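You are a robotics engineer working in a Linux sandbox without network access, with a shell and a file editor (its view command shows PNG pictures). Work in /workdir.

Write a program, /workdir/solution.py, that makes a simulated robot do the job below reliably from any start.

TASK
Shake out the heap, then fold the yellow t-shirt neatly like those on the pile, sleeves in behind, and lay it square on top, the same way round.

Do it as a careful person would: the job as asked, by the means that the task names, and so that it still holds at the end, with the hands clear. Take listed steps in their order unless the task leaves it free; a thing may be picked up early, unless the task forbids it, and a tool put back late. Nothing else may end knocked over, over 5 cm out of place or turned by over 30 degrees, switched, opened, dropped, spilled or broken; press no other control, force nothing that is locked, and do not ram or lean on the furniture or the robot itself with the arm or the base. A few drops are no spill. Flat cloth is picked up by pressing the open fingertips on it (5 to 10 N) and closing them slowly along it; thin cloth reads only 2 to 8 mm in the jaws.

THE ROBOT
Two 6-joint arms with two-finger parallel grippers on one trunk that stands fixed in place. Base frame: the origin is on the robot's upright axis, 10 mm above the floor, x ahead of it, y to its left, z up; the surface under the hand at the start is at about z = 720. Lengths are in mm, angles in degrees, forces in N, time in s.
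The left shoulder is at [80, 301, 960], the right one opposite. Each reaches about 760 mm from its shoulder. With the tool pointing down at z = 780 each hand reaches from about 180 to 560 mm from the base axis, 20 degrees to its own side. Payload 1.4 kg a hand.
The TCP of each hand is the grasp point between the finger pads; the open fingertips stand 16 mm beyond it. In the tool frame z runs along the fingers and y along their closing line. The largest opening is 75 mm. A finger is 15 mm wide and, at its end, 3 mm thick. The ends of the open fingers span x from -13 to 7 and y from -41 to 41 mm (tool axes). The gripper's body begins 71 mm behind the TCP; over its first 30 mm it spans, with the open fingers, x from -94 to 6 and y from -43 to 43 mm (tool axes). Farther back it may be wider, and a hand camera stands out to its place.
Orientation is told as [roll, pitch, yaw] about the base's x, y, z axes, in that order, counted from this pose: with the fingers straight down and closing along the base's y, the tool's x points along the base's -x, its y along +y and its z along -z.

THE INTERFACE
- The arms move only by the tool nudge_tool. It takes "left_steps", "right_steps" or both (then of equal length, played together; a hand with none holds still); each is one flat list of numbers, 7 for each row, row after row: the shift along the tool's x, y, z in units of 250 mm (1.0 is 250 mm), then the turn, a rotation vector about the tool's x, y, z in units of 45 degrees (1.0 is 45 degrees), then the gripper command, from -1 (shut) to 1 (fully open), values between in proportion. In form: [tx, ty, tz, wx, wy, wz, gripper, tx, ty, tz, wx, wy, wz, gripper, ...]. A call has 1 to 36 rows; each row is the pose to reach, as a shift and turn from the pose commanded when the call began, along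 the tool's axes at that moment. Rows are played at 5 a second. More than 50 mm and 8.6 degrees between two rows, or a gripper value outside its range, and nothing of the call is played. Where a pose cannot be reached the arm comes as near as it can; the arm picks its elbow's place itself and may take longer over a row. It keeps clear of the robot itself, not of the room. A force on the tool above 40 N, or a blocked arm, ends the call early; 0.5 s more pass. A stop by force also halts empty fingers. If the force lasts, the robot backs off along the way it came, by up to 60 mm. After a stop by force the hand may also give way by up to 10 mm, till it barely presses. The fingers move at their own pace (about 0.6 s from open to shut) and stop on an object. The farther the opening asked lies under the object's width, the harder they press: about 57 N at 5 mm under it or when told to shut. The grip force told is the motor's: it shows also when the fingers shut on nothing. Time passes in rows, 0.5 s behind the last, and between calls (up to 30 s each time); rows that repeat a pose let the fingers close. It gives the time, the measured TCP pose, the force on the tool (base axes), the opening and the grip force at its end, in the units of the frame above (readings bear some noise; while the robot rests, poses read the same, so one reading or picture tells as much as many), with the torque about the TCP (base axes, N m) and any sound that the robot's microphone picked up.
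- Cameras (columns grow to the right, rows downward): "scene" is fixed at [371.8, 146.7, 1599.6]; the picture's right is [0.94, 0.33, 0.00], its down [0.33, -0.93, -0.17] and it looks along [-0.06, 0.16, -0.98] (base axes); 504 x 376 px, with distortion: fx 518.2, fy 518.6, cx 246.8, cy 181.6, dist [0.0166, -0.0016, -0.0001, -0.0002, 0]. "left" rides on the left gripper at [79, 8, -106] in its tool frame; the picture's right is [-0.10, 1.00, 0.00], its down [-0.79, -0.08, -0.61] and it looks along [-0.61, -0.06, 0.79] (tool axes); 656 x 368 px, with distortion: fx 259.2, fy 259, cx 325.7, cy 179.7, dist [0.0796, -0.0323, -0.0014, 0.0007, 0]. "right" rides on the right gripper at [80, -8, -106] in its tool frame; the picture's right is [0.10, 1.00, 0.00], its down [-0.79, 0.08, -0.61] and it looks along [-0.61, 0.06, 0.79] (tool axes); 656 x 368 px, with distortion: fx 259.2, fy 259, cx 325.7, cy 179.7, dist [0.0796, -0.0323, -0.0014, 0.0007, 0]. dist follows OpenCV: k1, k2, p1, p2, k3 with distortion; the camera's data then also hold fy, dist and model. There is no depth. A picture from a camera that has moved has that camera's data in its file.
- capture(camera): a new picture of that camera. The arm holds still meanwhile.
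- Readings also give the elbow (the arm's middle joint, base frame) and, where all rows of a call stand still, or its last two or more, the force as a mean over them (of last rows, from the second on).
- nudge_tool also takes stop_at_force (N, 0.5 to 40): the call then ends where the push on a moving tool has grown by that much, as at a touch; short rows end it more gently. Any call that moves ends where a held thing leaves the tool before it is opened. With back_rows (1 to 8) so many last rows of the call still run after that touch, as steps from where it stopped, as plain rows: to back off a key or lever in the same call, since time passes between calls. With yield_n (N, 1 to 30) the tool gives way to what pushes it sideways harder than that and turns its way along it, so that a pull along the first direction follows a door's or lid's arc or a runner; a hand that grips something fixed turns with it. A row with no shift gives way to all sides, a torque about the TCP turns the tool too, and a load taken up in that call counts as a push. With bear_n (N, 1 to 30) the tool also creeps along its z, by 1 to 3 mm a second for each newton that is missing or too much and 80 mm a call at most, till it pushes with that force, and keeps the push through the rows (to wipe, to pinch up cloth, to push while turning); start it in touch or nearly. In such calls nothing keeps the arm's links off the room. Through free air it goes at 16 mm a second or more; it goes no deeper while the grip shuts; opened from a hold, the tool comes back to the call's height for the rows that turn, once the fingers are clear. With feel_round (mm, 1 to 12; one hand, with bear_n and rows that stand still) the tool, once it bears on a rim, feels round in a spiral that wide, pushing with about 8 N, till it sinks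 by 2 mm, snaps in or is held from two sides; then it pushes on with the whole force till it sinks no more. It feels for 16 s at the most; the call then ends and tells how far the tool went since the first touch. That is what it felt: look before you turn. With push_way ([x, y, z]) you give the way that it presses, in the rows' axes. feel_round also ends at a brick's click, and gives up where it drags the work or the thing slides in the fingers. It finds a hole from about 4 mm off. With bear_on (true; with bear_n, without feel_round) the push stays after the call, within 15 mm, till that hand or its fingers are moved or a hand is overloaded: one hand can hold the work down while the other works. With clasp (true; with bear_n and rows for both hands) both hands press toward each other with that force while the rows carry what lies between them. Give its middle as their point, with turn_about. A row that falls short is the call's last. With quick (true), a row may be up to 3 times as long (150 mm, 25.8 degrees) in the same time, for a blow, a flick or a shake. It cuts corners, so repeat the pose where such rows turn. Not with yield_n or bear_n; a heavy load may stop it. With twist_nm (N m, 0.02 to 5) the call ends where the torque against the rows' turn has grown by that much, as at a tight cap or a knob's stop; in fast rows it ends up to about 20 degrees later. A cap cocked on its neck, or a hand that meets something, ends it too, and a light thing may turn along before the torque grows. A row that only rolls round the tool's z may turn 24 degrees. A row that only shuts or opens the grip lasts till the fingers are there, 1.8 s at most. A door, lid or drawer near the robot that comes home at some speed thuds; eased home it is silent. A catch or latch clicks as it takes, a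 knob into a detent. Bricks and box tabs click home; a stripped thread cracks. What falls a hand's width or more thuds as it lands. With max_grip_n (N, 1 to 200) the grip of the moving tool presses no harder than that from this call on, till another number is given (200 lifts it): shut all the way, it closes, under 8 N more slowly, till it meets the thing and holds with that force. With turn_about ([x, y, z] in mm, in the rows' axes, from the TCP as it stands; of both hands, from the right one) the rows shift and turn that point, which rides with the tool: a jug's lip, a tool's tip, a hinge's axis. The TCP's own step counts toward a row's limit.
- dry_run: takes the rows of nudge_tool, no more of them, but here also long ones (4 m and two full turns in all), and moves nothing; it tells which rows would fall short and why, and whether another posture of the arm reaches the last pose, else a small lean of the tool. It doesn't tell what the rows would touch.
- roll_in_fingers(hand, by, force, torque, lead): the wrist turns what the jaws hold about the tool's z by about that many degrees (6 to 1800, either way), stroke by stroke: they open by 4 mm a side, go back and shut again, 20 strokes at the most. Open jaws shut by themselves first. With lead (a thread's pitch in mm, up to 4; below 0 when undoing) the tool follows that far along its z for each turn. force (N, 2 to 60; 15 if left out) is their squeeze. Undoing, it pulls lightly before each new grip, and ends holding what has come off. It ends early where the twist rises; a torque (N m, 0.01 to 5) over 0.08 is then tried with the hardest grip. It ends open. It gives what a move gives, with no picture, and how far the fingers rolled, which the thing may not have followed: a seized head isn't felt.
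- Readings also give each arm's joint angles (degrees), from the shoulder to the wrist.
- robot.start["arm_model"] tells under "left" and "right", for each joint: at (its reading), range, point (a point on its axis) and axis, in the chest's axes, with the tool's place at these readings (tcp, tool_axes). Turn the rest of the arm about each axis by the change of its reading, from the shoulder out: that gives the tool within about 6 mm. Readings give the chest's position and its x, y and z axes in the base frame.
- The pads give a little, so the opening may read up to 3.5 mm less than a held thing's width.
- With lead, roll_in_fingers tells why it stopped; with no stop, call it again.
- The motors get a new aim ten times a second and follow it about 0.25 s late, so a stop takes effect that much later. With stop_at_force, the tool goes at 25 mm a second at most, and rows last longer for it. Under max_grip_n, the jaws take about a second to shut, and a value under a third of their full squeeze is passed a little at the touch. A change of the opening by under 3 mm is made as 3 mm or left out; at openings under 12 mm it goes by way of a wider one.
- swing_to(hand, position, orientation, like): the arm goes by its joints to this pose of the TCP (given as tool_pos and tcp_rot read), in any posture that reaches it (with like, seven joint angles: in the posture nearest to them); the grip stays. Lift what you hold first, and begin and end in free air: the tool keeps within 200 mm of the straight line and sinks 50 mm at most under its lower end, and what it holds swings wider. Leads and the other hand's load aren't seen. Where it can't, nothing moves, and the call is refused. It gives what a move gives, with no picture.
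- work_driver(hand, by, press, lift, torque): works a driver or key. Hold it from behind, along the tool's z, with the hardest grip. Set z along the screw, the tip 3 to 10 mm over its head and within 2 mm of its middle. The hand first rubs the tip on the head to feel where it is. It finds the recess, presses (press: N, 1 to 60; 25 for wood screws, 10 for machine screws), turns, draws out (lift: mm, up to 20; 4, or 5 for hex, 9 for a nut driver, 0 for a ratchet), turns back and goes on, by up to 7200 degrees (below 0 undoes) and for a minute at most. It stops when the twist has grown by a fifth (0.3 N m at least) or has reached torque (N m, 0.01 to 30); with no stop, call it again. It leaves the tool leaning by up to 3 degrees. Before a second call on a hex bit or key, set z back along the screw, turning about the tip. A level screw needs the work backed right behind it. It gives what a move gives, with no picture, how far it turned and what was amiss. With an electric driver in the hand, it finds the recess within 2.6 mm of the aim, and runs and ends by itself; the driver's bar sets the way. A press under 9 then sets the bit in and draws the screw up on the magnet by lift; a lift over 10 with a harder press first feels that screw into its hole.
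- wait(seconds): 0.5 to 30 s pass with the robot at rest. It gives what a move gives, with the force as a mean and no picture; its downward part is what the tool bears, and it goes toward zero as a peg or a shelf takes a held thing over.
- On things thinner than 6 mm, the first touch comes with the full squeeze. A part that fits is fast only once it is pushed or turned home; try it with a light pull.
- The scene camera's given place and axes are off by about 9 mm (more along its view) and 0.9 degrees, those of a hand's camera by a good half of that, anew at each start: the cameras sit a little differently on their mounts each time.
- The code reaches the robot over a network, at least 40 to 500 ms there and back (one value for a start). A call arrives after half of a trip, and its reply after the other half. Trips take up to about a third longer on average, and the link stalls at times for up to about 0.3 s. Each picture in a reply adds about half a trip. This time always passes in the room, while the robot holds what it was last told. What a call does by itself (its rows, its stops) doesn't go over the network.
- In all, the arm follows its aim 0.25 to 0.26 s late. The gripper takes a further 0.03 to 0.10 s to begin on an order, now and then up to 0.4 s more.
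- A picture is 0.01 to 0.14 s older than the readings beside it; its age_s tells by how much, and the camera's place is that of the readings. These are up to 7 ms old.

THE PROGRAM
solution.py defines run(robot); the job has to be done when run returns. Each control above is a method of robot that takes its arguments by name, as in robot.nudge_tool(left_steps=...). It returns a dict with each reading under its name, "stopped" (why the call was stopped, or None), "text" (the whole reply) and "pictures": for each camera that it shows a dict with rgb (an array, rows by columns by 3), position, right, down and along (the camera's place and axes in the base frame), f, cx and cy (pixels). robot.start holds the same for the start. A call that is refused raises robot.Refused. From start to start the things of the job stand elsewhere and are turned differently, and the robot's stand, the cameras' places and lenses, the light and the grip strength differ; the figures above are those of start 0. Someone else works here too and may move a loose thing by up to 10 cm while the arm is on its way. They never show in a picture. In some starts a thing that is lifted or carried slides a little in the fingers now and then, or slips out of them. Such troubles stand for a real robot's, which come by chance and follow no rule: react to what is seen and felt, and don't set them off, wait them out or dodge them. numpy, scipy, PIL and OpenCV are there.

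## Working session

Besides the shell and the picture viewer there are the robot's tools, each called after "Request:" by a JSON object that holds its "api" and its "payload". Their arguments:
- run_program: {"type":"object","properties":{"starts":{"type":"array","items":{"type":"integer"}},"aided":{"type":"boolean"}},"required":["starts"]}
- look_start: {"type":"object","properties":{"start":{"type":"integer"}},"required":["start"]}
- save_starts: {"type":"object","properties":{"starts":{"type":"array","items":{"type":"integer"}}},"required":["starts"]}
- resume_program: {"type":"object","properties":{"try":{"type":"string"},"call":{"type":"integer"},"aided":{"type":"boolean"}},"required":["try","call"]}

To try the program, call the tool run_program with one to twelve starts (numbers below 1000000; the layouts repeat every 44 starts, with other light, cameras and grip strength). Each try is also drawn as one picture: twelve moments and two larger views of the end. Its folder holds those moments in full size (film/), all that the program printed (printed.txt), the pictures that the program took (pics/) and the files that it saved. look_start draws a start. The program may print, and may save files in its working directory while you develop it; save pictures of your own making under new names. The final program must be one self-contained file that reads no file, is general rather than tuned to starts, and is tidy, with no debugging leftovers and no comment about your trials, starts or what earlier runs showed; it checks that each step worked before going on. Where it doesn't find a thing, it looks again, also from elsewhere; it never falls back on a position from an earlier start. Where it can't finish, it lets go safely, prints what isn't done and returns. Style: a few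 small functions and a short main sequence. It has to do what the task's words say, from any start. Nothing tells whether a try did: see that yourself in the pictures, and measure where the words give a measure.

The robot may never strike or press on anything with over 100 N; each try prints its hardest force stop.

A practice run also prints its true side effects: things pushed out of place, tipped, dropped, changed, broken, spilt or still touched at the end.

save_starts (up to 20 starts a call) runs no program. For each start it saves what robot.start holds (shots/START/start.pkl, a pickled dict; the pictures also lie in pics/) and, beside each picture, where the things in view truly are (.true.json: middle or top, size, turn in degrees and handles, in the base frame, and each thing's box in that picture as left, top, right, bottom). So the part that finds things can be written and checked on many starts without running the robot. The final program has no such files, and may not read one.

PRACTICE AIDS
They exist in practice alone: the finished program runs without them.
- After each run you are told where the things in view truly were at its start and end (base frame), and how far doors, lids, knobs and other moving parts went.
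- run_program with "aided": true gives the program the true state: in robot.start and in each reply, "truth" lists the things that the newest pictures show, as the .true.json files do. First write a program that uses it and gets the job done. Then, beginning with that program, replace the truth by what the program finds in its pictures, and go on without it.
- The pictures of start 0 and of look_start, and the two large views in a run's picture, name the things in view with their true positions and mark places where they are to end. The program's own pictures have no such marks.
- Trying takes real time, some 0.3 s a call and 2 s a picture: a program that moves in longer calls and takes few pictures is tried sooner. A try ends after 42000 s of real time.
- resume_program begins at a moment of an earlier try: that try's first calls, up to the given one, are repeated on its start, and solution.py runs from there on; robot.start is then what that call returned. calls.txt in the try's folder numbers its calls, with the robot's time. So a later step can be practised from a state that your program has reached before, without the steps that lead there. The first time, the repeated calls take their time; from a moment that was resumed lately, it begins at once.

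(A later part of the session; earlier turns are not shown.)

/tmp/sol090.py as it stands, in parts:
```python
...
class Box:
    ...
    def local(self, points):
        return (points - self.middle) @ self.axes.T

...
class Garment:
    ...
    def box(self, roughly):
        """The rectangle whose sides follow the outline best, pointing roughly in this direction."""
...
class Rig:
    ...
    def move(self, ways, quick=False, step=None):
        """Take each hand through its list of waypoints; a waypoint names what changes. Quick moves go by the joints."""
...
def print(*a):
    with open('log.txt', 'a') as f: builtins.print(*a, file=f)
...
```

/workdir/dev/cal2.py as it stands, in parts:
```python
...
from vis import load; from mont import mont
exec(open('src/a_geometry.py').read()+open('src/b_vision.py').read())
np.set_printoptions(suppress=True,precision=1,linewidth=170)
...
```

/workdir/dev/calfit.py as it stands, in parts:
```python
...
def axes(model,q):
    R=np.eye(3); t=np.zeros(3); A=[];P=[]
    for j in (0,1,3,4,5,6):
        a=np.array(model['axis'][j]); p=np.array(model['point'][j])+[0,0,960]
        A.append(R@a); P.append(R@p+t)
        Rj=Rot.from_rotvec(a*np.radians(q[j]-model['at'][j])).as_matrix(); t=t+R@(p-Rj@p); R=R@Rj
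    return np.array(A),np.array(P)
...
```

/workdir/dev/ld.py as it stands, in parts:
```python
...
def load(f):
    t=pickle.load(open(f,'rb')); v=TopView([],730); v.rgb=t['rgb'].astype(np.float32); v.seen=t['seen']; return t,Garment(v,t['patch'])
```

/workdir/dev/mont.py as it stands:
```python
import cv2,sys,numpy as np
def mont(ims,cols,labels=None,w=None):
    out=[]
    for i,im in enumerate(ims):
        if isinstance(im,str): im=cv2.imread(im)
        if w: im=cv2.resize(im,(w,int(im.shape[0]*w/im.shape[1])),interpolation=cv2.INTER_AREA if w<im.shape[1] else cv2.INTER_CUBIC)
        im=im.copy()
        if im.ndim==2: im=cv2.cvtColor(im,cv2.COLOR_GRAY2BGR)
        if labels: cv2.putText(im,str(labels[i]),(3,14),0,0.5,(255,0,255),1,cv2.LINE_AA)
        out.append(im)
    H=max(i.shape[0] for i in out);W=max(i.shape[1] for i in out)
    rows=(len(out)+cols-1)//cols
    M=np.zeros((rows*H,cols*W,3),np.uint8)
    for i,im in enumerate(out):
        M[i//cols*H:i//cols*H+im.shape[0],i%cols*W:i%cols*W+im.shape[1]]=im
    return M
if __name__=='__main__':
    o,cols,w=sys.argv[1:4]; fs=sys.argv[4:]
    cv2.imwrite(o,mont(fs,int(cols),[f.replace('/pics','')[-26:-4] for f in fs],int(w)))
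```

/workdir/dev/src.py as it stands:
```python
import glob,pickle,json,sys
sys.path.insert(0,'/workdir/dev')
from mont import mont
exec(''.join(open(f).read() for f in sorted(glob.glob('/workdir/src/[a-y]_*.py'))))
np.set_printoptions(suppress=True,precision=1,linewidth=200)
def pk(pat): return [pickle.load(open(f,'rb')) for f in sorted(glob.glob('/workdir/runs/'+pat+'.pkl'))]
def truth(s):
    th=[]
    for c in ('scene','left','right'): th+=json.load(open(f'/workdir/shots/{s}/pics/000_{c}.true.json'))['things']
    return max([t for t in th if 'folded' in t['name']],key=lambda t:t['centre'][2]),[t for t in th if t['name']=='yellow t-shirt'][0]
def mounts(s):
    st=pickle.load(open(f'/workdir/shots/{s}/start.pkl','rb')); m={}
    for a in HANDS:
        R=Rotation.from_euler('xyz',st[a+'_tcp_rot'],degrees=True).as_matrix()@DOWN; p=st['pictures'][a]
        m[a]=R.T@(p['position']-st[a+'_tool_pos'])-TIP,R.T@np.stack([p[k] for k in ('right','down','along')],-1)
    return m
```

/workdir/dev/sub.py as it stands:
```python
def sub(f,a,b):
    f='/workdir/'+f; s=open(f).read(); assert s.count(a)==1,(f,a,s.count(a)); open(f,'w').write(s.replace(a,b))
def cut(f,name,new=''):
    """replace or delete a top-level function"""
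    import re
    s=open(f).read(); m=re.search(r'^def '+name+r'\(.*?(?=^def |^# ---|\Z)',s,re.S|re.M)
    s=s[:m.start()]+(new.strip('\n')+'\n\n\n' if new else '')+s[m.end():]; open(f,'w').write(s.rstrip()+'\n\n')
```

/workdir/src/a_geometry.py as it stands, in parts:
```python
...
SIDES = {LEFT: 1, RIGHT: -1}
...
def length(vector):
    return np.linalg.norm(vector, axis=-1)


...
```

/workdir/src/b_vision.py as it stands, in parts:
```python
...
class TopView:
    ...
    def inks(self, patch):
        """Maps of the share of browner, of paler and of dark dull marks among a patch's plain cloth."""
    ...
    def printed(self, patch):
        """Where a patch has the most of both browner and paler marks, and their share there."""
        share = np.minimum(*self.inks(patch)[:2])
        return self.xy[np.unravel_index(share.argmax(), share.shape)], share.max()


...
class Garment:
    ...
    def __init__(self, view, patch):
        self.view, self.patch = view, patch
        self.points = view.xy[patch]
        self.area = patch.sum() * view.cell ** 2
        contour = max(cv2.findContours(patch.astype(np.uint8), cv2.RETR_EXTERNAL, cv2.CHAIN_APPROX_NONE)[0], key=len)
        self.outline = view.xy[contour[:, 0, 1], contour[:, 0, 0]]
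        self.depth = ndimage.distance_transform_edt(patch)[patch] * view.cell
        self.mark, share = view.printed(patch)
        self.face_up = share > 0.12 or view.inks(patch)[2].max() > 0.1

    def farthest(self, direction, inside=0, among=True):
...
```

```bash
cd /workdir; cat src/e_spread.py
```

```text
# ---------------------------------------------------------------- handling cloth

def pinch(rig, grips, opening, force, sweep=0, least=0.7):
    """Pick up cloth under each hand's waypoint; where too little is caught, try again farther in.

    With sweep, the hand starts so far outward and comes in as it closes, to take an edge through all its layers.
    """
    def inward(grip, by):
        return grip["at"] + by * heading(grip["inward"])

    rig.move({hand: [READY[hand], {**grip, "at": inward(grip, -sweep), "grip": opening}, dict(h=45)]
              for hand, grip in grips.items()}, quick=True)
    for farther in (0, 12, 24):
        rig.move({hand: [dict(at=inward(grip, farther - sweep), h=30, grip=opening, rows=3), dict(h=12), dict(h=1, rows=2),
                         dict(press=force, rows=3), dict(at=inward(grip, farther), grip=0, press=1.3 * force, rows=max(5, opening // 7)),
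                         dict(press=force, rows=2), dict(h=12, press=0)] for hand, grip in grips.items()})
        grips = {hand: grip for hand, grip in grips.items() if not rig.holds(hand, least)}
        if not grips:
            return
        hands(rig, grips)  # DEV
        opening, force = opening + 4, force + 0.7
    raise Failed("the cloth was not caught")


def carry(rig, ways, **how):
    """Move with cloth in the hands and make sure that it is still there."""
    rig.move(ways, **how)
    if not all(rig.holds(hand) for hand in ways):
        raise Failed("the cloth slipped out")


def abreast(span, way, yaw=None):
    """Waypoints for both hands side by side, from the right hand's (x, y, h, lean)."""
    return {LEFT: [dict(at=(x, y + span), h=h, yaw=20, lean=lean) for x, y, h, lean in way],
            RIGHT: [dict(at=(x, y), h=h, yaw=yaw or bearing((x, y) - ARM_BASE[RIGHT]), lean=lean) for x, y, h, lean in way]}


def let_go(rig, hands):
    rig.move({hand: [dict(grip=35, h=rig.state[hand]["h"] + 2, rows=3), dict(h=rig.state[hand]["h"] + 60)] for hand in hands})


def grip_at(hand, spot, inward, lean=20, h=80):
    return dict(at=spot, h=h, inward=inward, yaw=bearing(spot - ARM_BASE[hand]), lean=lean)


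def can_pick(rig, hand, spot, pile):
    """Whether a hand reaches a spot on the table with its camera clear of the table and the pile."""
    joints = rig.aim(hand, dict(grip_at(hand, spot, 0), h=0, roll=0, spin=0, grip=0, press=0))
    if joints is None or spot[0] < 225:
        return False
    tip, axes = pose_for(hand, joints)
    lens = tip + axes @ LENS
    return lens[2] - rig.table > (68 if pile.covers(lens[:2], 35) else 42)


def hand_over(rig, spot):
    """Lay what the left hand holds where the right hand can take it."""
    start = rig.state[LEFT]["at"]
    high = np.clip(length(start - spot) / 3, 20, 130)
    carry(rig, {LEFT: [dict(at=(start + spot) / 2, h=high), dict(at=spot, h=14, yaw=0, lean=0)]})
    let_go(rig, [LEFT])


def swing(rig, start, end, pivot, direction):
    """Bear on the cloth with the left hand and slide that spot round a pivot, which trails after it."""
    first, last = start - pivot, end - pivot
    way, turn, tail = [(start, 0)], 0, pivot
    for t in np.linspace(0, 1, 9)[1:]:
        at = pivot + (length(first) * (1 - t) + length(last) * t) * heading(bearing(first) + t * wrap(bearing(last) - bearing(first)))
        tail = at - length(first) * heading(bearing(at - tail))
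        way.append((at, wrap(bearing(at - tail) - bearing(first))))
    yaw = wrap(2 * direction + 140 + way[-1][1]) / 2 + 20 - way[-1][1] / 2
    rig.move({LEFT: [dict(at=start, h=110, yaw=yaw, lean=0, roll=0, spin=0, grip=OPEN), dict(h=55)]}, quick=True)
    rig.move({LEFT: [dict(h=15), dict(h=3, press=2, rows=3), *[dict(at=at, yaw=yaw + turn) for at, turn in way[1:]], {},
                     dict(h=23, press=0, rows=2), dict(h=100)]}, step=28)


def slide(rig, shirt, shift, direction):
    """Draw a flat shirt over the table by a spot near its leading side."""
    way = shift / length(shift)
    start = shirt.points.mean(0) + 95 * way
    swing(rig, start, start + shift, start - 1000 * way, direction)


def set_down(rig):
    """Lower whatever the hands hold, let it go and move them aside."""
    holding = [hand for hand in HANDS if rig.state[hand]["grip"] < 10 and rig.holds(hand)]
    aloft = any(rig.state[hand]["h"] > 150 for hand in holding)
    with suppress(Failed):
        if aloft and len(holding) == 2:
            lay_away(rig, length(rig.state[LEFT]["at"] - rig.state[RIGHT]["at"]))
        elif aloft:
            hand, spot = (LEFT, WORK_MIDDLE) if LEFT in holding else (RIGHT, HANDOVER + [0, 50])
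            rig.park(RIGHT if hand == LEFT else LEFT)
            rig.move({hand: [dict(grip_at(hand, spot, 0, 40, rig.state[hand]["h"]), roll=0, spin=0), dict(h=70)]})
    with suppress(Failed):
        rig.move({hand: [dict(grip=50, press=0, rows=4)] for hand in HANDS})
    for hand in HANDS:
        with suppress(Failed):
            rig.park(hand)


# ---------------------------------------------------------------- spreading the shirt

def cuffs(shirt):
    """Grips for what are most likely the cuffs; the right hand's comes first.

    They are the side ends of an open shirt and the far ends of a heap. A shirt laid out by other points has one farthest away.
    """
    hull = cv2.convexHull(shirt.points[shirt.points[:, 0] > 215].astype(np.float32))[:, 0]
    apart = length(hull[:, None] - hull)
    first = apart.max(1).argmax() if shirt.area < 55000 else hull[:, 0].argmax()
    ends = hull[[first, apart[first].argmax()]]
    for half in (HALF_SHIRT, HALF_FLOPPED):
        place, overlap = shirt.as_spread(half, half)
        if overlap > 0.8:
            ends = [hull[np.argmax(hull @ heading(place.direction + turn))] for turn in (-105, 105)]
    near, far = sorted(ends, key=lambda end: length(end - ARM_BASE[RIGHT]))
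    return [grip_at(hand, shirt.farthest(bearing(end - other), 12, length(shirt.points - end) < 80), bearing(other - end), h=150)
            for hand, end, other in ((RIGHT, near, far), (LEFT, far, near))]


def lay_away(rig, span):
    """Lower the hanging shirt onto the table with the side that faces the robot up."""
    carry(rig, abreast(span, [(250, 230, 400, 50), (245, 240, 310, 40), (390, 255, 160, 45), (500, 265, 60, 50)]), step=38)


def shake_out(rig, right, left):
    """Lift the shirt by two grips, stretch it until it holds the hands back, and shake it; gives their distance."""
    pinch(rig, {LEFT: left, RIGHT: right}, 28, 4)
    span = np.clip(length(left["at"] - right["at"]), 220, CUFF_SPAN - 100)
    carry(rig, {hand: [dict(h=150, lean=42)] + way for hand, way in abreast(span, [(420, 180, 430, 60)]).items()})
    for span in np.linspace(span, CUFF_SPAN, 5)[1:]:
        carry(rig, abreast(span, [(420, 180, 430, 60)]), step=30)
        if length(rig.true_pose(LEFT)[0] - rig.true_pose(RIGHT)[0]) < span - 22:
            span -= 22
            break
    print('span', round(span))  # DEV
    carry(rig, abreast(span, [(480, 180, 480, 72), (380, 180, 400, 52)] * 3 + [(420, 180, 430, 60)]), quick=True, step=140)
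    return span


def faces_robot(rig, span):
    """Whether the hanging shirt has its print on the robot's side."""
    lay_away(rig, span)
    carry(rig, {LEFT: [dict(at=(445, 650), h=130, yaw=0, lean=10), {}]})
    view = TopView([rig.picture(LEFT)], rig.table + 15)
    for patch in view.garments(): keep(rig, Garment(view, patch))  # DEV
    return any(Garment(view, patch).face_up for patch in view.garments()[:1])


def change_hands(rig, pile):
    """Put the cuffs down so that each hand can take the other's; gives the new grips."""
    let_go(rig, [RIGHT])
    rig.park(RIGHT)
    hand_over(rig, HANDOVER)
    shirt = survey(rig, LEFT, HANDOVER + [80, 80], 4, pile)
    return (grip_at(RIGHT, shirt.farthest(-110, 12, length(shirt.points - HANDOVER) < 75), 60, 32),
            grip_at(LEFT, shirt.farthest(-60, 12, shirt.points[:, 0] > HANDOVER[0] + 80), 120))


def lay_out(rig, span):
    """Swing the hanging shirt's hem away and lay it down on the side that faces the robot."""
    carry(rig, abreast(span, [(470, 155, 395, 72)] * 6), step=20)
    carry(rig, abreast(span, [(525, 155, 395, 80), (580, 155, 395, 88), (580, 155, 395, 88), (578, 155, 325, 80), (545, 155, 235, 66),
                              (495, 155, 165, 54), (445, 155, 115, 45), (397, 155, 82, 40), (352, 153, 62, 36), (313, 152, 54, 30)]),
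          quick=True, step=140)
    let_go(rig, HANDS)


def open_shoulders(rig, shirt, place):
    """Turn back the shoulders, which have flopped over while the shirt hung by its cuffs."""
    rig.cycle = n = getattr(rig, 'cycle', 0) + 1  # DEV
    along, across = place.local(shirt.points).T
    middle = along[abs(across) < 60]
    crease, seams = middle.min(), middle.min() + SHIRT_LENGTH - np.ptp(middle) + np.arange(-55, -14)
    grips, ways = {}, {}
    for hand, side in SIDES.items():
        lines = [[place.at(u - 0.48 * v, side * (SHOULDER + v)) for v in range(-35, 30, 2)] for u in seams]
        flap = seams[shirt.shade(lines).mean(1).argmax()] - V('inset', 10, 12) - crease
        grips[hand] = dict(at=place.at(crease + flap, side * SHOULDER), h=80, inward=180, yaw=-62 * side, lean=25)
        print('flap', hand, round(crease), round(flap), grips[hand]["at"])  # DEV
        arc = [dict(at=place.at(crease + (flap + t / 20) * heading(t)[0], side * (SHOULDER + t / 30)), yaw=-side * (62 + t / 10),
                    h=12 + 0.8 * flap * heading(t)[1], roll=-side * t / 4.5) for t in range(30, 181, 30)]
        ways[hand] = [dict(point, at=np.maximum(point["at"], (188, 0))) for point in arc]
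    pinch(rig, grips, 26, 2.8)
    hands(rig)  # DEV
    carry(rig, ways, step=25)
    rig.move({hand: [dict(grip=25, rows=3), dict(at=rig.state[hand]["at"] + [14, 0], h=45),
                     dict(at=rig.state[hand]["at"] + [90, 0], h=130, roll=0)] for hand in HANDS})


def lies_open(shirt):
    """Where the shirt begins if it lies open on its face, collar toward the robot; else None."""
    place, overlap = shirt.as_spread()
    return place if overlap > 0.85 and not shirt.face_up and abs(place.direction) < 25 else None


def ready_to_fold(shirt):
    """Whether the shirt lies open at full length, clear of the table's edge."""
    place = lies_open(shirt)
    if not place or place.middle[0] < 200:
        return False
    along, across = place.local(shirt.points).T
    print('spread', place.middle.round(), round(place.direction), [round(np.ptp(along[abs(across - v) < 25])) for v in (-70, 70)])  # DEV
    return all(np.ptp(along[abs(across - v) < 25]) > SHIRT_LENGTH - V('short', 70) for v in (-70, 70))


def spread_step(rig, shirt, pile):
    """Do what brings the shirt nearer to lying flat on its face, collar toward the robot."""
    right, left = cuffs(shirt)
    place, overlap = shirt.as_spread(HALF_FLOPPED, HALF_FLOPPED)
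    opened = lies_open(shirt)
    if opened and opened.middle[0] < 200:
        slide(rig, shirt, np.array([235 - opened.middle[0], 95]), opened.direction)
    elif overlap > 0.86 and abs(place.direction) < 15:
        off = LAID - place.at(HALF_FLOPPED[0, 0], -SHOULDER)
        print('laid off', off.round(), round(place.direction))  # DEV
        if off[0] > 20 or off @ heading(60) < -20:
            slide(rig, shirt, off, place.direction)
        else:
            open_shoulders(rig, shirt, place)
    elif not can_pick(rig, RIGHT, right["at"], pile):
        spot = next((spot for spot in np.linspace(right["at"], HANDOVER, 20) if can_pick(rig, RIGHT, spot, pile)), HANDOVER)
        pinch(rig, {LEFT: grip_at(LEFT, right["at"], right["inward"], 0, 150)}, 28, 4)
        hand_over(rig, spot + 25 * heading(bearing(HANDOVER - right["at"])))
    else:
        span = shake_out(rig, right, left)
        if span > CUFF_SPAN - 60 and not faces_robot(rig, span):
            span = shake_out(rig, *change_hands(rig, pile))
        lay_out(rig, span)


def spread(rig, pile):
    """Work on the shirt until it lies flat on its face."""
    near = WORK_MIDDLE
    for _ in range(9):
        rig.park(RIGHT)
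        shirt = survey(rig, LEFT, near, 4, pile)
        near = shirt.points.mean(0)
        checkpoint(rig, 'spread')  # DEV
        if ready_to_fold(shirt):
            return shirt
        if _ > 3 or getattr(rig, 'cycle', 0) and not lies_open(shirt): break  # DEV
        try:
            spread_step(rig, shirt, pile)
        except Failed as failure:
            print("starting afresh:", failure)
            set_down(rig)
    raise Failed("the shirt could not be spread out")
```

```bash
cd /workdir; cat src/f_fold.py
```

```text
# ---------------------------------------------------------------- folding

def outermost(shirt, place, side, first, last):
    """Where to take hold of the spread shirt's side edge, between two distances from its collar."""
    along = place.local(shirt.points)[:, 0]
    return shirt.farthest(place.direction + 90 * side, 17, (along > first) & (along < last))


def turn_in(rig, place, start, end, high, low, lean, roll):
    """Take the edge of the cloth and lay it over sideways, in an arc so high and ending so low."""
    side = np.sign(place.local(start)[1])
    inward = -side * place.axes[1]
    last = dict(at=end + 45 * inward, h=low, yaw=place.direction, lean=lean, spin=0, grip=0, press=0)
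    roll = next((r for r in range(roll, 0, -5) if rig.aim(LEFT, dict(last, roll=side * r)) is not None), 0)
    print('turn in', start, place.local(start), place.local(end), roll)  # DEV
    pinch(rig, {LEFT: dict(at=start, h=110, inward=bearing(inward), yaw=place.direction, lean=lean, roll=-8 * side)}, 44, 3, 10, 1.4)
    carry(rig, {LEFT: [dict(at=start + (end - start) * (1 - heading(t)[0]) / 2, h=8 + (low - 4) * t / 180 + high * heading(t)[1],
                            roll=side * min(roll, t / 3)) for t in range(30, 181, 30)]}, step=30)
    rig.move({LEFT: [dict(at=end + 3 * inward, h=low, grip=16, rows=3), dict(at=end + 40 * inward, h=low + 12, rows=3), dict(h=110)]})


def fold_side(rig, shirt, pile, side):
    """Fold a side and its sleeve onto the back, narrower at the hem, which is to lie hidden."""
    place, _ = shirt.as_spread(right_half=HALF_STRIP if side > 0 else HALF_SHIRT)
    print('place', place.middle, place.direction, _)  # DEV
    for band, u, v, narrower, arc in (((360, 370), 365, 154, V('hem', 4, -8), (50, 16, 18, 40)), (SLEEVE_BAND, 120, 220, 8, (75, 22, 0, 40))):
        for _ in range(4):
            start = outermost(shirt, place, side, *band)
            out = side * place.local(start)[1]
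            if out < 105:
                break
            try:
                turn_in(rig, place, start, place.at(u, side * (pile.size[1] - narrower - min(v, out + 55))), *arc)
            except Failed as failure:
                print("trying again:", failure)
                set_down(rig)
            shirt = survey(rig, LEFT, place.at(210, 0), 6, pile)
        else:
            raise Failed("a side of the shirt does not stay folded")
    return shirt


def draw_near(rig, shirt, pile):
    """Swing the half folded shirt, one end after the other, to where both hands reach it."""
    for _ in range(6):
        place, _ = shirt.as_spread(right_half=HALF_STRIP)
        collar, hem = place.at(10, 0), place.at(415, 0)
        print('near', collar.round(), hem.round(), round(_, 2))  # DEV
        if hem[1] > max(STRIP_Y + 35, collar[1] - 40) or hem[0] < HEM_X - 22:
            start, end, pivot = place.at(315, -45), hem, collar
        elif collar[1] > STRIP_Y + 15:
            start, end, pivot = place.at(110, -45), collar, hem
        else:
            return shirt
        rise = np.degrees(np.arcsin(np.clip((STRIP_Y - pivot[1]) / length(end - pivot), -0.7, 0.7)))
        turn = np.sign(end[0] - pivot[0]) * rise - place.direction
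        farther = max(HEM_X - collar[0] - 405 * heading(rise)[0], 0) * (end is hem)
        swing(rig, start, pivot + length(start - pivot) * heading(bearing(start - pivot) + turn) + [farther, 0], pivot, place.direction)
        shirt = survey(rig, LEFT, (collar + hem) / 2 - [0, 80], 6, pile)
    raise Failed("the shirt could not be drawn near")


def astride(box, span, way):
    """Waypoints for the hands at both sides of a box, leaning toward each other, from (u, h, lean, flip).

    flip turns what they hold forward over its end.
    """
    return {hand: [dict(at=box.at(u, side * span / 2), h=h, yaw=box.direction - 90 * side, lean=lean, roll=0,
                        spin=90 + side * flip) for u, h, lean, flip in way] for hand, side in SIDES.items()}


def take_shoulders(rig, shirt, strip):
    """Take both shoulders of the strip; gives the distance of the hands at which they hold it taut."""
    u, bite = 32 - strip.size[0] / 2, 26
    left, right = side_edges(shirt, strip, u).values()
    held, span = Box(strip.at(u, (left + right) / 2), strip.direction), left - right - 2 * bite
    for hand, (point,) in astride(held, span, [(0, 130, 8, 0)]).items():
        pinch(rig, {hand: dict(point, inward=point["yaw"])}, 2 * bite + 8, 3.2, 10, 1.4)
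        rig.move({hand: [dict(lean=32, h=8)]})
    return span + 16


def fold_across(rig, shirt, pile):
    """Roll the shoulders over onto the hem, low so that the sleeves stay in, drawing the strip nearer between the rolls."""
    def rolled(way):
        return astride(line, span, [(u, h, 45, 180) for u, h in way])

    strip = shirt.box(0)
    span = take_shoulders(rig, shirt, strip)
    line = Box(strip.at(284 - strip.middle[0], 0), strip.direction)
    carry(rig, astride(line, span, [(-12, 20, 32, 0), (-6, 32, 34, 40), (8, 42, 38, 90), (30, 44, 45, 140), (52, 44, 45, 180)]), step=22)
    for way, back in (([(135, 42), (145, 22)], 0), ([(20, 55), (120, 55), (140, 40), (145, 22)], 35)):
        carry(rig, rolled(way), step=22)
        snap(rig, 'roll')  # DEV
        rig.move({hand: [dict(h=5, press=3.5, rows=4), point, {}, dict(h=30, press=0, rows=2)]
                  for hand, (point,) in rolled([(back, 5)]).items()}, step=18)
        snap(rig, 'roll')  # DEV
    last = strip.size[0] + V('rest', -30, -15) - 267
    carry(rig, rolled([(45, 65), (last - 25, 78), (last, 45), (last - 5, 12)]), step=22)
    draw_away(rig, line, 20)
    rig.park(RIGHT)
    return survey(rig, LEFT, line.at(last - 60, 0), 18, pile)


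def draw_away(rig, box, opening):
    """Open both hands and draw them off to the sides of a box, which flattens the edges that they held."""
    rig.move({hand: [dict(at=rig.state[hand]["at"] + side * out * box.axes[1], h=rig.state[hand]["h"] + up, grip=opening, rows=4)
                     for out, up in ((3, -7), (55, 5), (58, 70))] for hand, side in SIDES.items()})


def at_side(box, u, v, h, tilt, lean=0, **more):
    """A waypoint at a box's side, the jaws closing across it and their tips tilted toward its middle line."""
    return dict(at=box.at(u, v), h=h, yaw=box.direction, lean=lean, roll=-np.sign(v) * tilt, **more)


def side_edges(garment, box, u):
    along, across = box.local(garment.points).T
    return {LEFT: across[abs(along - u) < 8].max(), RIGHT: across[abs(along - u) < 8].min()}


def scoop(rig, box, u, edges, bite, drag, least):
    """Take side edges through all their layers: one finger pins the cloth while the other slides under it."""
    def stance(edge, grip, **more):
        tilt = np.degrees(np.arcsin(14 / max(grip, 27)))
        return at_side(box, u, edge - np.sign(edge) * (bite + grip * (drag - heading(tilt)[0] / 2)), tilt=tilt, grip=grip, **more)

    rig.move({hand: [READY[hand], stance(edge, OPEN, h=130), dict(h=55)] for hand, edge in edges.items()}, quick=True)
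    for bite in (bite, bite + 8, bite + 16):
        rig.move({hand: [stance(edge, OPEN, h=40, rows=3), dict(h=12), dict(h=1, rows=2), dict(press=5, rows=3),
                         *[stance(edge, grip, h=1, rows=2) for grip in (55, 38, 25, 14, 0, 0)], dict(h=12, press=0)]
                  for hand, edge in edges.items()})
        hands(rig, edges); snap(rig, 'scoop')  # DEV
        edges = {hand: edge for hand, edge in edges.items() if not rig.holds(hand, least)}
        if not edges:
            return
    raise Failed("not all layers were caught")


def lay_on_pile(rig, shirt, pile):
    """Hang the packet by its shoulders and hem, and lay it on the pile from the fold on, drawing it out smooth."""
    def way(box, points):
        return {hand: [at_side(box, u, v + SIDES[hand] * taut, h, 40, lean) for u, h, lean in points] for hand, v in held.items()}

    rig.park(LEFT)
    packet, top = shirt.box(0), pile.top
    pile = find_pile(rig, pile.middle, top)
    tips = packet.local(shirt.points)[:, 0].max()
    u, taut = tips - V('from', 80, 92), 6
    hang = u + packet.size[0] / 2
    print('hang', round(hang), 'length', round(tips + packet.size[0] / 2))  # DEV
    scoop(rig, packet, u, side_edges(shirt, packet, u), V('bite', 40, 48), 0.3, 5.8)
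    held = {hand: packet.local(rig.state[hand]["at"])[1] for hand in HANDS}
    lean = V('pitch', 0, 25)
    carry(rig, way(packet, [(u, 50, 0), (u - 25, 130, lean), (u - 50, top + hang + 45, lean)]), step=22)
    goal = Box(pile.at(-(tips + packet.size[0] / 2) / 2, 3), pile.direction)
    first = max(10, *[205 - goal.at(0, v)[0] for v in held.values()])
    carry(rig, way(goal, [(first, top + hang + 45, lean)]), step=25)
    carry(rig, way(goal, [(first, top + hang + 15, lean)] * 5))
    snap(rig, 'over')  # DEV
    carry(rig, way(goal, [(max(hang * f, first), top + 28 + (hang - 35) * g, lean * g) for f, g in ((0.1, 1), (0.4, 0.82), (0.68, 0.58), (0.9, 0.28), (1.06, 0))]
                   + [(hang + 2, top + 12, 0)]), step=15)
    snap(rig, 'over')  # DEV
    draw_away(rig, goal, 40)
    rig.park(LEFT)
    return survey(rig, RIGHT, pile.middle, top + 20)
```

```bash
cd /workdir; ls runs | head -40; cat dev/hooks.py; cat dev/mk2.sh; cat dev/sum.sh; tail -15 runs/092_start4/log.txt | cut -c1-260
```

```text
003_start0
004_start3
005_start0
005_start1
005_start12
005_start19
006_start0
006_start1
006_start10
006_start11
006_start14
006_start15
006_start17
006_start18
006_start2
006_start3
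006_start4
006_start8
007_start2
008_start3
009_start2
010_start2
011_start2
012_start2
013_start0
013_start1
013_start12
013_start17
013_start19
013_start2
013_start3
013_start7
014_start2
015_start2
016_start2
017_start3
018_start3
019_start3
020_start3
021_start3

# ======== DEV HOOKS
import builtins, json, pickle, time, traceback, glob
np.set_printoptions(suppress=True, precision=1, linewidth=200)
def print(*a):
    with open('log.txt', 'a') as f: builtins.print(*a, file=f)
class Spy:
    def __init__(s, robot, n=0):
        s.r = robot; s.start = robot.start; s.Refused = robot.Refused; s.n = n; s.t0 = time.time(); s.shirt = None; s.pile = None; s.rig = None; s.t = 0
    def __getattr__(s, name):
        def call(**kw):
            s.n += 1
            r = getattr(s.r, name)(**kw)
            for t in r.get('truth', []):
                if name == 'capture' and t['name'] == 'yellow t-shirt': s.shirt = t; s.own = np.array(t['own_corners'] + [t['neck']])
                if t['name'].startswith('folded') and (s.pile is None or t['centre'][2] >= s.pile['centre'][2] - 5): s.pile = t
            if name == 'nudge_tool' and s.rig:
                rig = s.rig; rig.reading = r; o = f"[{s.n} t={r['time_s']:.0f} w={time.time()-s.t0:.0f}]"
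                for a in HANDS:
                    if a + '_steps' in kw:
                        p, R = rig.true_pose(a)
                        o += f" {a[0].upper()} {(p-[0,0,rig.table]).round().astype(int)} l{np.degrees(np.arctan2(-R[2,0],-R[2,2])):.0f} e{(rig.read_pose(a)[0]-rig.command[a][0]).round().astype(int)} g{r[a+'_gripper_width']}"
                print(o, r['stopped'] or '', *[l for l in r['text'].split('\n') if 'out of reach' in l or 'sound' in l])
            return r
        return call
_look = Rig.picture
def save(rig, p, name):
    s = rig.robot; f = f'{s.n:03d}_{name}'
    cv2.imwrite(f + '.png', p['rgb'][:, :, ::-1])
    d = {k: v for k, v in p.items() if k not in ('rgb', 'free')}
    if 'place' in p: d.update(position=p['place'], right=p['axes'][:, 0], down=p['axes'][:, 1], along=p['axes'][:, 2]); pickle.dump(dict(p, zt=rig.table, shirt=s.shirt, pile=s.pile), open(f + '.pkl', 'wb'))
    json.dump({**{k: (v.tolist() if isinstance(v, np.ndarray) else v) for k, v in d.items()}, 'shirt': s.shirt, 'zt': float(rig.table)}, open(f + '.json', 'w'))
def look(self, hand, **where):
    p = _look(self, hand, **where); save(self, p, TAG[0] + '_' + hand); return p
Rig.picture = look
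TAG = ['cal']
def snap(rig, name='f'):
    save(rig, rig.robot.capture(camera='scene')['pictures']['scene'], name + '_scene')
    s = rig.robot
    if s.shirt: print(f'[{s.n}] own', s.own.astype(int).tolist(), 'open', s.shirt['lies_open'], 'top', round(s.shirt['top_z'] - rig.table))
def checkpoint(rig, name):
    s = rig.robot; pickle.dump({k: v for k, v in vars(rig).items() if k != 'robot'}, open(f'rig{s.n}.pk', 'wb')); print('CHECKPOINT', name, s.n)
def resume(robot, run, n):
    rig = Rig.__new__(Rig); vars(rig).update(pickle.load(open(f'/workdir/runs/{run}/rig{n}.pk', 'rb'))); rig.robot = robot; robot.n = n; robot.rig = rig; [v.setdefault('spin', 0) for v in rig.state.values()]; return rig
_init = Rig.__init__
def init(self, robot): robot.rig = self; _init(self, robot)
Rig.__init__ = init
def run(robot):
    try: main(Spy(robot))
    except Exception: print(traceback.format_exc()); builtins.print('CRASH')
_survey = survey
def survey(rig, hand, near, height, ignore=None):
    return keep(rig, _survey(rig, hand, near, height, ignore))
def keep(rig, g, **more):
    s = rig.robot
    v = g.view; im = v.rgb.astype(np.uint8)
    pickle.dump(dict(rgb=im, seen=v.seen, patch=g.patch, low=v.low, cell=v.cell, shirt=s.shirt, pile=s.pile, **more), open(f'{s.n:03d}_{TAG[0]}.top', 'wb'))
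    print(f'[{s.n}] survey {TAG[0]} area {g.area:.0f} print {v.printed(g.patch)[1]:.3f}', (s.own[:, :2].astype(int).tolist(), s.shirt['lies_open'], round(s.shirt['top_z'] - rig.table)) if s.shirt else '')
    return g
def hands(rig, which=HANDS):
    for a in which: im = rig.robot.capture(camera=a)['pictures'][a]['rgb'][70:270, 200:460, ::-1]; cv2.imwrite(f'{rig.robot.n:03d}_{a[0]}.hand.png', im)
def corners(b): return [b.at(i * b.size[0] / 2, j * b.size[1] / 2) for i, j in ((-1, -1), (-1, 1), (1, 1), (1, -1))]
def variant(first):
    import os
    return max(int(d[:3]) for d in os.listdir('/workdir/runs') if os.path.exists(f'/workdir/runs/{d}/film.png')) + 1 - first
def truth_in(rig):
    s, p = rig.robot.shirt, rig.robot.pile; b = Box(p['centre'][:2], p['yaw'] + 90)
    print('TRUE corners', b.local(np.array(s['corners'])[:, :2]).astype(int).tolist(), 'own', np.c_[b.local(rig.robot.own[:, :2]), rig.robot.own[:, 2] - p['foot_top_z'][1]].astype(int).tolist(), 'top', s['top_z'] - p['foot_top_z'][1], s['lies_open'])
import zlib
CHOSEN = {}; SEED = ['']
def V(name, *options):
    if name not in CHOSEN:
        CHOSEN[name] = options[np.random.default_rng(zlib.crc32((name + SEED[0]).encode())).integers(len(options))]; print('VAR', name, CHOSEN[name])
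    return CHOSEN[name]
def inspect(rig, hand, near, name):
    side = -1 if hand == LEFT else 1; d = bearing(near - ARM_BASE[hand]); P = []; old = TAG[0]; TAG[0] = 'x'
    turn = dict(yaw=d + 85 * side, lean=-16, roll=-28 * side)
    for r, k in ((370, 5), (320, 8), (260, 5), (340, 17), (330, -3)):
        tip = np.append(ARM_BASE[hand] + r * heading(d - side * k), 435) - tool_axes(**turn) @ LENS
        with suppress(Failed): P.append(rig.look(hand, at=tip[:2], h=tip[2], **turn))
    pickle.dump(dict(P=P, zt=rig.table, near=near, pb=rig.pb, ph=rig.ph), open(f'{rig.robot.n:03d}_{name}.stereo', 'wb')); TAG[0] = old
#!/bin/bash
cd /workdir; (cat src/[a-y]_*.py dev/hooks.py -) > solution.py; python3 -m py_compile solution.py
#!/bin/bash
cd /workdir; date +%d-%H:%M; for d in $(ls -d runs/$1* | sort -t t -k3 -n); do echo "${d#runs/}: $(grep -h -E "${2:-^spread|CHECK|BOX|END|Failed|afresh|Error}" $d/log.txt | grep -v raise | sed -e 's/CHECKPOINT //' -e 's/<run_path>.//' -e 's/^VAR //' | cut -c1-${W:-70} | tr -s ' ' | tr '\n' ';')"; done
[139 t=237 w=883] L [394 533 346] l-18 e[-1  0  0] g74.9 
[140] survey spread area 145812 print 0.000 ([[644, 620], [656, 298], [348, 205], [333, 663], [244, 432]], 0.94, 33)
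CHECKPOINT spread 140
spread [224. 439.] 2 [430, 431]
VAR short 70
CHECKPOINT right 140
place [224.4 439.2] 1.7473660671337918 0.9388722603017775
VAR hem -8
turn in [598. 306.] [ 369.3 -144.5] [365.  -35.6] 40
[141 t=241 w=886] L [599 294  51] l19 e[ 1 -2  0] g44.2 
[142 t=246 w=911] L [596 303  11] l18 e[-2 -3 -4] g1.3 
[144 t=251 w=968] L [595 315  12] l17 e[-3 -3 -3] g0.0 
[146 t=256 w=1017] L [595 325   8] l18 e[-2 -5 -7] g0.0 
trying again: the cloth was not caught
[148 t=260 w=1043] L [596 330  15] l18 e[-1  0 -3] g49.9 R [ 290 -480  242] l10 e[0 0 0] g49.9 
```

```bash
cd /workdir; ls runs/092_start4/*.hand.png; python3 - <<'E'
import cv2,glob,numpy as np
exec(open('dev/ld.py').read())
fs=sorted(glob.glob('runs/092_start4/*.hand.png'))[-3:]
a=np.hstack([cv2.resize(cv2.imread(f),None,fx=1.5,fy=1.5) for f in fs])
cv2.imwrite('view/a.png',a)
E
cat dev/ld.py; cat dev/grid.py; grep -h -A4 '^turn in' runs/09[12]*/log.txt | grep -v '^turn\|^--\|survey' | awk '{print $NF}' | tr '\n' ' '
```

```text
runs/092_start4/115_l.hand.png
runs/092_start4/116_r.hand.png
runs/092_start4/143_l.hand.png
runs/092_start4/145_l.hand.png
runs/092_start4/147_l.hand.png
import sys; sys.path.insert(0,'/workdir/dev')
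exec(open('/workdir/dev/src.py').read())
from show import draw; from mont import mont
def load(f):
    t=pickle.load(open(f,'rb')); v=TopView([],730); v.rgb=t['rgb'].astype(np.float32); v.seen=t['seen']; return t,Garment(v,t['patch'])
# grid.py run(s) tag[:idx],tag[:idx].. k halfx halfy [ncols] -> one row per tag, one column per start
import sys,glob,pickle,cv2,numpy as np; sys.path.insert(0,'/workdir/dev')
from show import draw
from mont import mont
runs,tags,k,hx,hy=sys.argv[1:6]; k,hx,hy=float(k),float(hx),float(hy)
ds=sorted(sum([glob.glob(f'/workdir/runs/{r}'+('' if 'start' in r else '*')) for r in runs.split(',')],[]),key=lambda d:(d.split('/')[-1][:3],int(d.split('start')[-1])))
ds=[d for d in ds if glob.glob(f"{d}/*_{tags.split(',')[0].split(':')[0]}.top")]
ims=[];lab=[]
for tag in tags.split(','):
    tag,i=(tag+':-1').split(':')[:2]
    for d in ds:
        fs=sorted(glob.glob(f'{d}/*_{tag}.top'))
        try:
            t=pickle.load(open(fs[int(i)],'rb')); a,b=np.nonzero(t['patch']); c=t['low']+t['cell']*np.array([a.min()+a.max(),b.min()+b.max()])/2
            ims.append(draw(t,[c[0]-hx,c[0]+hx-.01,c[1]-hy,c[1]+hy-.01],k))
        except IndexError: ims.append(np.zeros((8,8,3),np.uint8))
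        lab.append(d.split('/')[-1].replace('_start','/')+' '+tag)
cv2.imwrite('/workdir/view/a.png',mont(ims,int(sys.argv[6]) if len(sys.argv)>6 else len(ds),lab))
g43.7 g1.7 g1.7 g15.7 g44.5 g3.9 g2.8 g16.5 g43.7 g2.0 g2.0 g15.7 g44.0 g2.5 g2.5 g16.0 g43.8 g1.8 g1.8 g15.8 g44.0 g2.8 g2.8 g15.5 g44.2 g2.2 g2.2 g15.5 g44.5 g2.2 g2.2 g15.8 g44.2 g2.0 g1.8 g15.7 g44.1 g2.5 g2.4 g16.2 g44.4 g2.2 g2.2 g15.8 g44.1 g2.2 g2.2 g15.5 g44.5 g0.0 g0.0 g2.3 g43.9 g2.6 g2.6 g15.6 g44.2 g2.1 g2.1 g16.1 g44.5 g2.3 g2.3 g16.4 g44.2 g0.0 g3.4 g3.4 g44.2 g3.4 g3.1 g16.2 g43.7 g2.5 g2.5 g15.7 g44.5 g2.5 g2.5 g16.2 g43.7 g0.0 g2.3 g2.3 g44.5 g2.0 g1.6 g15.8 g44.5 g2.3 g2.3 g15.7 g44.1 g2.5 g2.5 g16.0 g44.0 g0.0 g3.1 g3.1 g43.7 g2.5 g2.5 g16.2 g44.5 g2.0 g2.0 g15.8 g44.0 g2.8 g2.5 g16.2 g44.5 g2.0 g44.4 g2.2 g2.2 g16.2 g43.7 g3.5 g3.4 g16.4 g43.7 g44.3 g2.2 g2.2 g16.2 g43.9 g4.0 g3.6 g15.5 g43.9 g1.8 g44.5 g1.7 g1.7 g15.6 g44.2 g2.7 g2.6 g15.6 g44.4 g44.2 g1.3 g0.0 g0.0 g44.5 g0.0 g2.2 g2.2 g44.0 g3.9 g3.9 g16.2 g44.5 g0.0 g2.9 g2.5 g44.1 g2.3 g2.3 g15.7 
```

View /workdir/view/a.png

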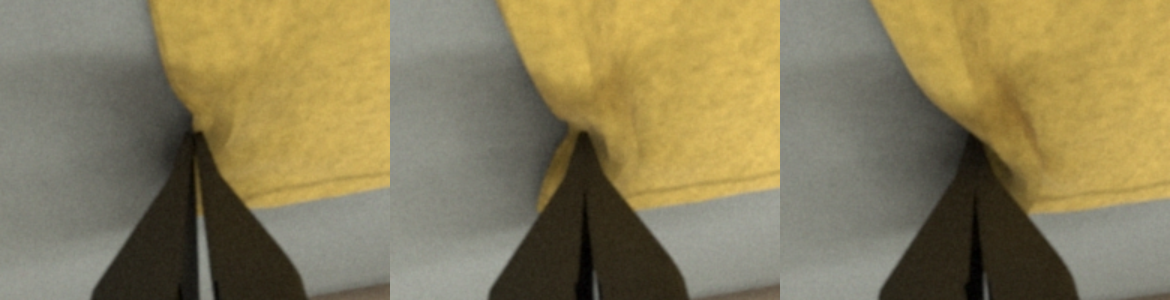

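```bash
cd /workdir; python3 - <<'E'
exec(open('dev/sub.py').read())
sub('src/f_fold.py',"roll=-8 * side)}, 44, 3, 10, 1.4)","roll=-8 * side)}, 44, 3, 10, 1.0)")
sub('src/b_vision.py',"""        self.mark, share = view.printed(patch)
        self.face_up = share > 0.12 or view.inks(patch)[2].max() > 0.1
""","""        self.mark, share = view.printed(patch)
        self.face_up = share > 0.12 or view.inks(patch)[2].max() > 0.1
""")
E
python3 - <<'E'
exec(open('/workdir/dev/ld.py').read())
import glob
for f in sorted(glob.glob('/workdir/runs/09[12]*/*_spread.top')):
    t,g=load(f); v=g.view
    p2=ndimage.binary_erosion(ndimage.binary_fill_holes(t['patch']),iterations=4)
    a=v.printed(t['patch'])[1]; d=v.inks(t['patch'])[2].max()
    if max(a,d)>0.03: print(f[14:],int(g.area),round(float(a),3),round(float(d),3),g.mark, round(g.depth[np.argmin(length(g.points-g.mark))]), round(length(g.points-g.mark).min()))
E
```

```text
091_start0/099_spread.top 41724 0.109 0.129 [486. 472.] 55 0
091_start1/100_spread.top 35744 0.144 0.177 [438. 648.] 2 6
091_start1/112_spread.top 104820 0.042 0.0 [372. 226.] 2 4
091_start1/129_spread.top 131676 0.037 0.0 [276. 566.] 15 0
091_start11/104_spread.top 40300 0.149 0.367 [512. 476.] 2 6
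091_start15/104_spread.top 38920 0.152 0.394 [514. 490.] 2 7
091_start17/135_spread.top 37480 0.079 0.344 [436. 620.] 8 0
091_start3/104_spread.top 42252 0.253 0.322 [508. 476.] 2 0
091_start3/135_spread.top 137076 0.0 0.084 [ 120. -480.] 2 627
091_start4/100_spread.top 48176 0.036 0.463 [424. 618.] 8 0
091_start5/104_spread.top 40652 0.163 0.049 [506. 464.] 34 0
091_start6/100_spread.top 42564 0.143 0.013 [500. 474.] 38 0
091_start8/101_spread.top 47388 0.276 0.271 [504. 436.] 48 0
092_start0/099_spread.top 39208 0.211 0.284 [502. 476.] 22 0
092_start1/101_spread.top 37236 0.241 0.285 [494. 496.] 36 0
092_start1/130_spread.top 132792 0.133 0.009 [304. 222.] 2 6
092_start11/105_spread.top 38168 0.244 0.358 [496. 490.] 26 0
092_start12/117_spread.top 54848 0.103 0.223 [456. 322.] 2 0
092_start15/104_spread.top 41332 0.197 0.042 [500. 476.] 35 0
092_start17/104_spread.top 41880 0.262 0.164 [508. 474.] 34 0
092_start2/116_spread.top 53288 0.048 0.298 [440. 346.] 36 0
092_start3/105_spread.top 44260 0.179 0.316 [518. 468.] 27 0
092_start4/100_spread.top 47800 0.334 0.285 [506. 474.] 50 0
092_start5/104_spread.top 42520 0.277 0.239 [508. 460.] 38 0
092_start6/100_spread.top 41376 0.195 0.19 [492. 486.] 44 0
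092_start8/102_spread.top 47620 0.201 0.334 [520. 436.] 40 0
```

```bash
cd /workdir; python3 - <<'E'
exec(open('dev/sub.py').read())
sub('src/e_spread.py',"""    return place if overlap > 0.85 and not shirt.face_up and abs(place.direction) < 25 else None
""","""    _, printed = shirt.view.printed(shirt.patch & (abs(place.local(shirt.view.xy)[..., 1]) < 90))
    return place if overlap > 0.85 and printed < 0.1 and abs(place.direction) < 25 else None
""")
sub('src/f_fold.py',"""    rig.move({hand: [dict(at=rig.state[hand]["at"] + side * out * box.axes[1], h=rig.state[hand]["h"] + up, grip=opening, rows=4)
                     for out, up in ((3, -7), (55, 5), (58, 70))] for hand, side in SIDES.items()})
""","""    with suppress(Failed):
        rig.move({hand: [dict(at=rig.state[hand]["at"] + side * out * box.axes[1], h=rig.state[hand]["h"] + up, grip=opening, rows=4)
                         for out, up in ((3, -7), (55, 5), (58, 70))] for hand, side in SIDES.items()})
""")
E
dev/mk2.sh < dev/main.py; du -sh runs; rm -rf runs/092_start*/*.pkl
```

```text
2.5G	runs
```

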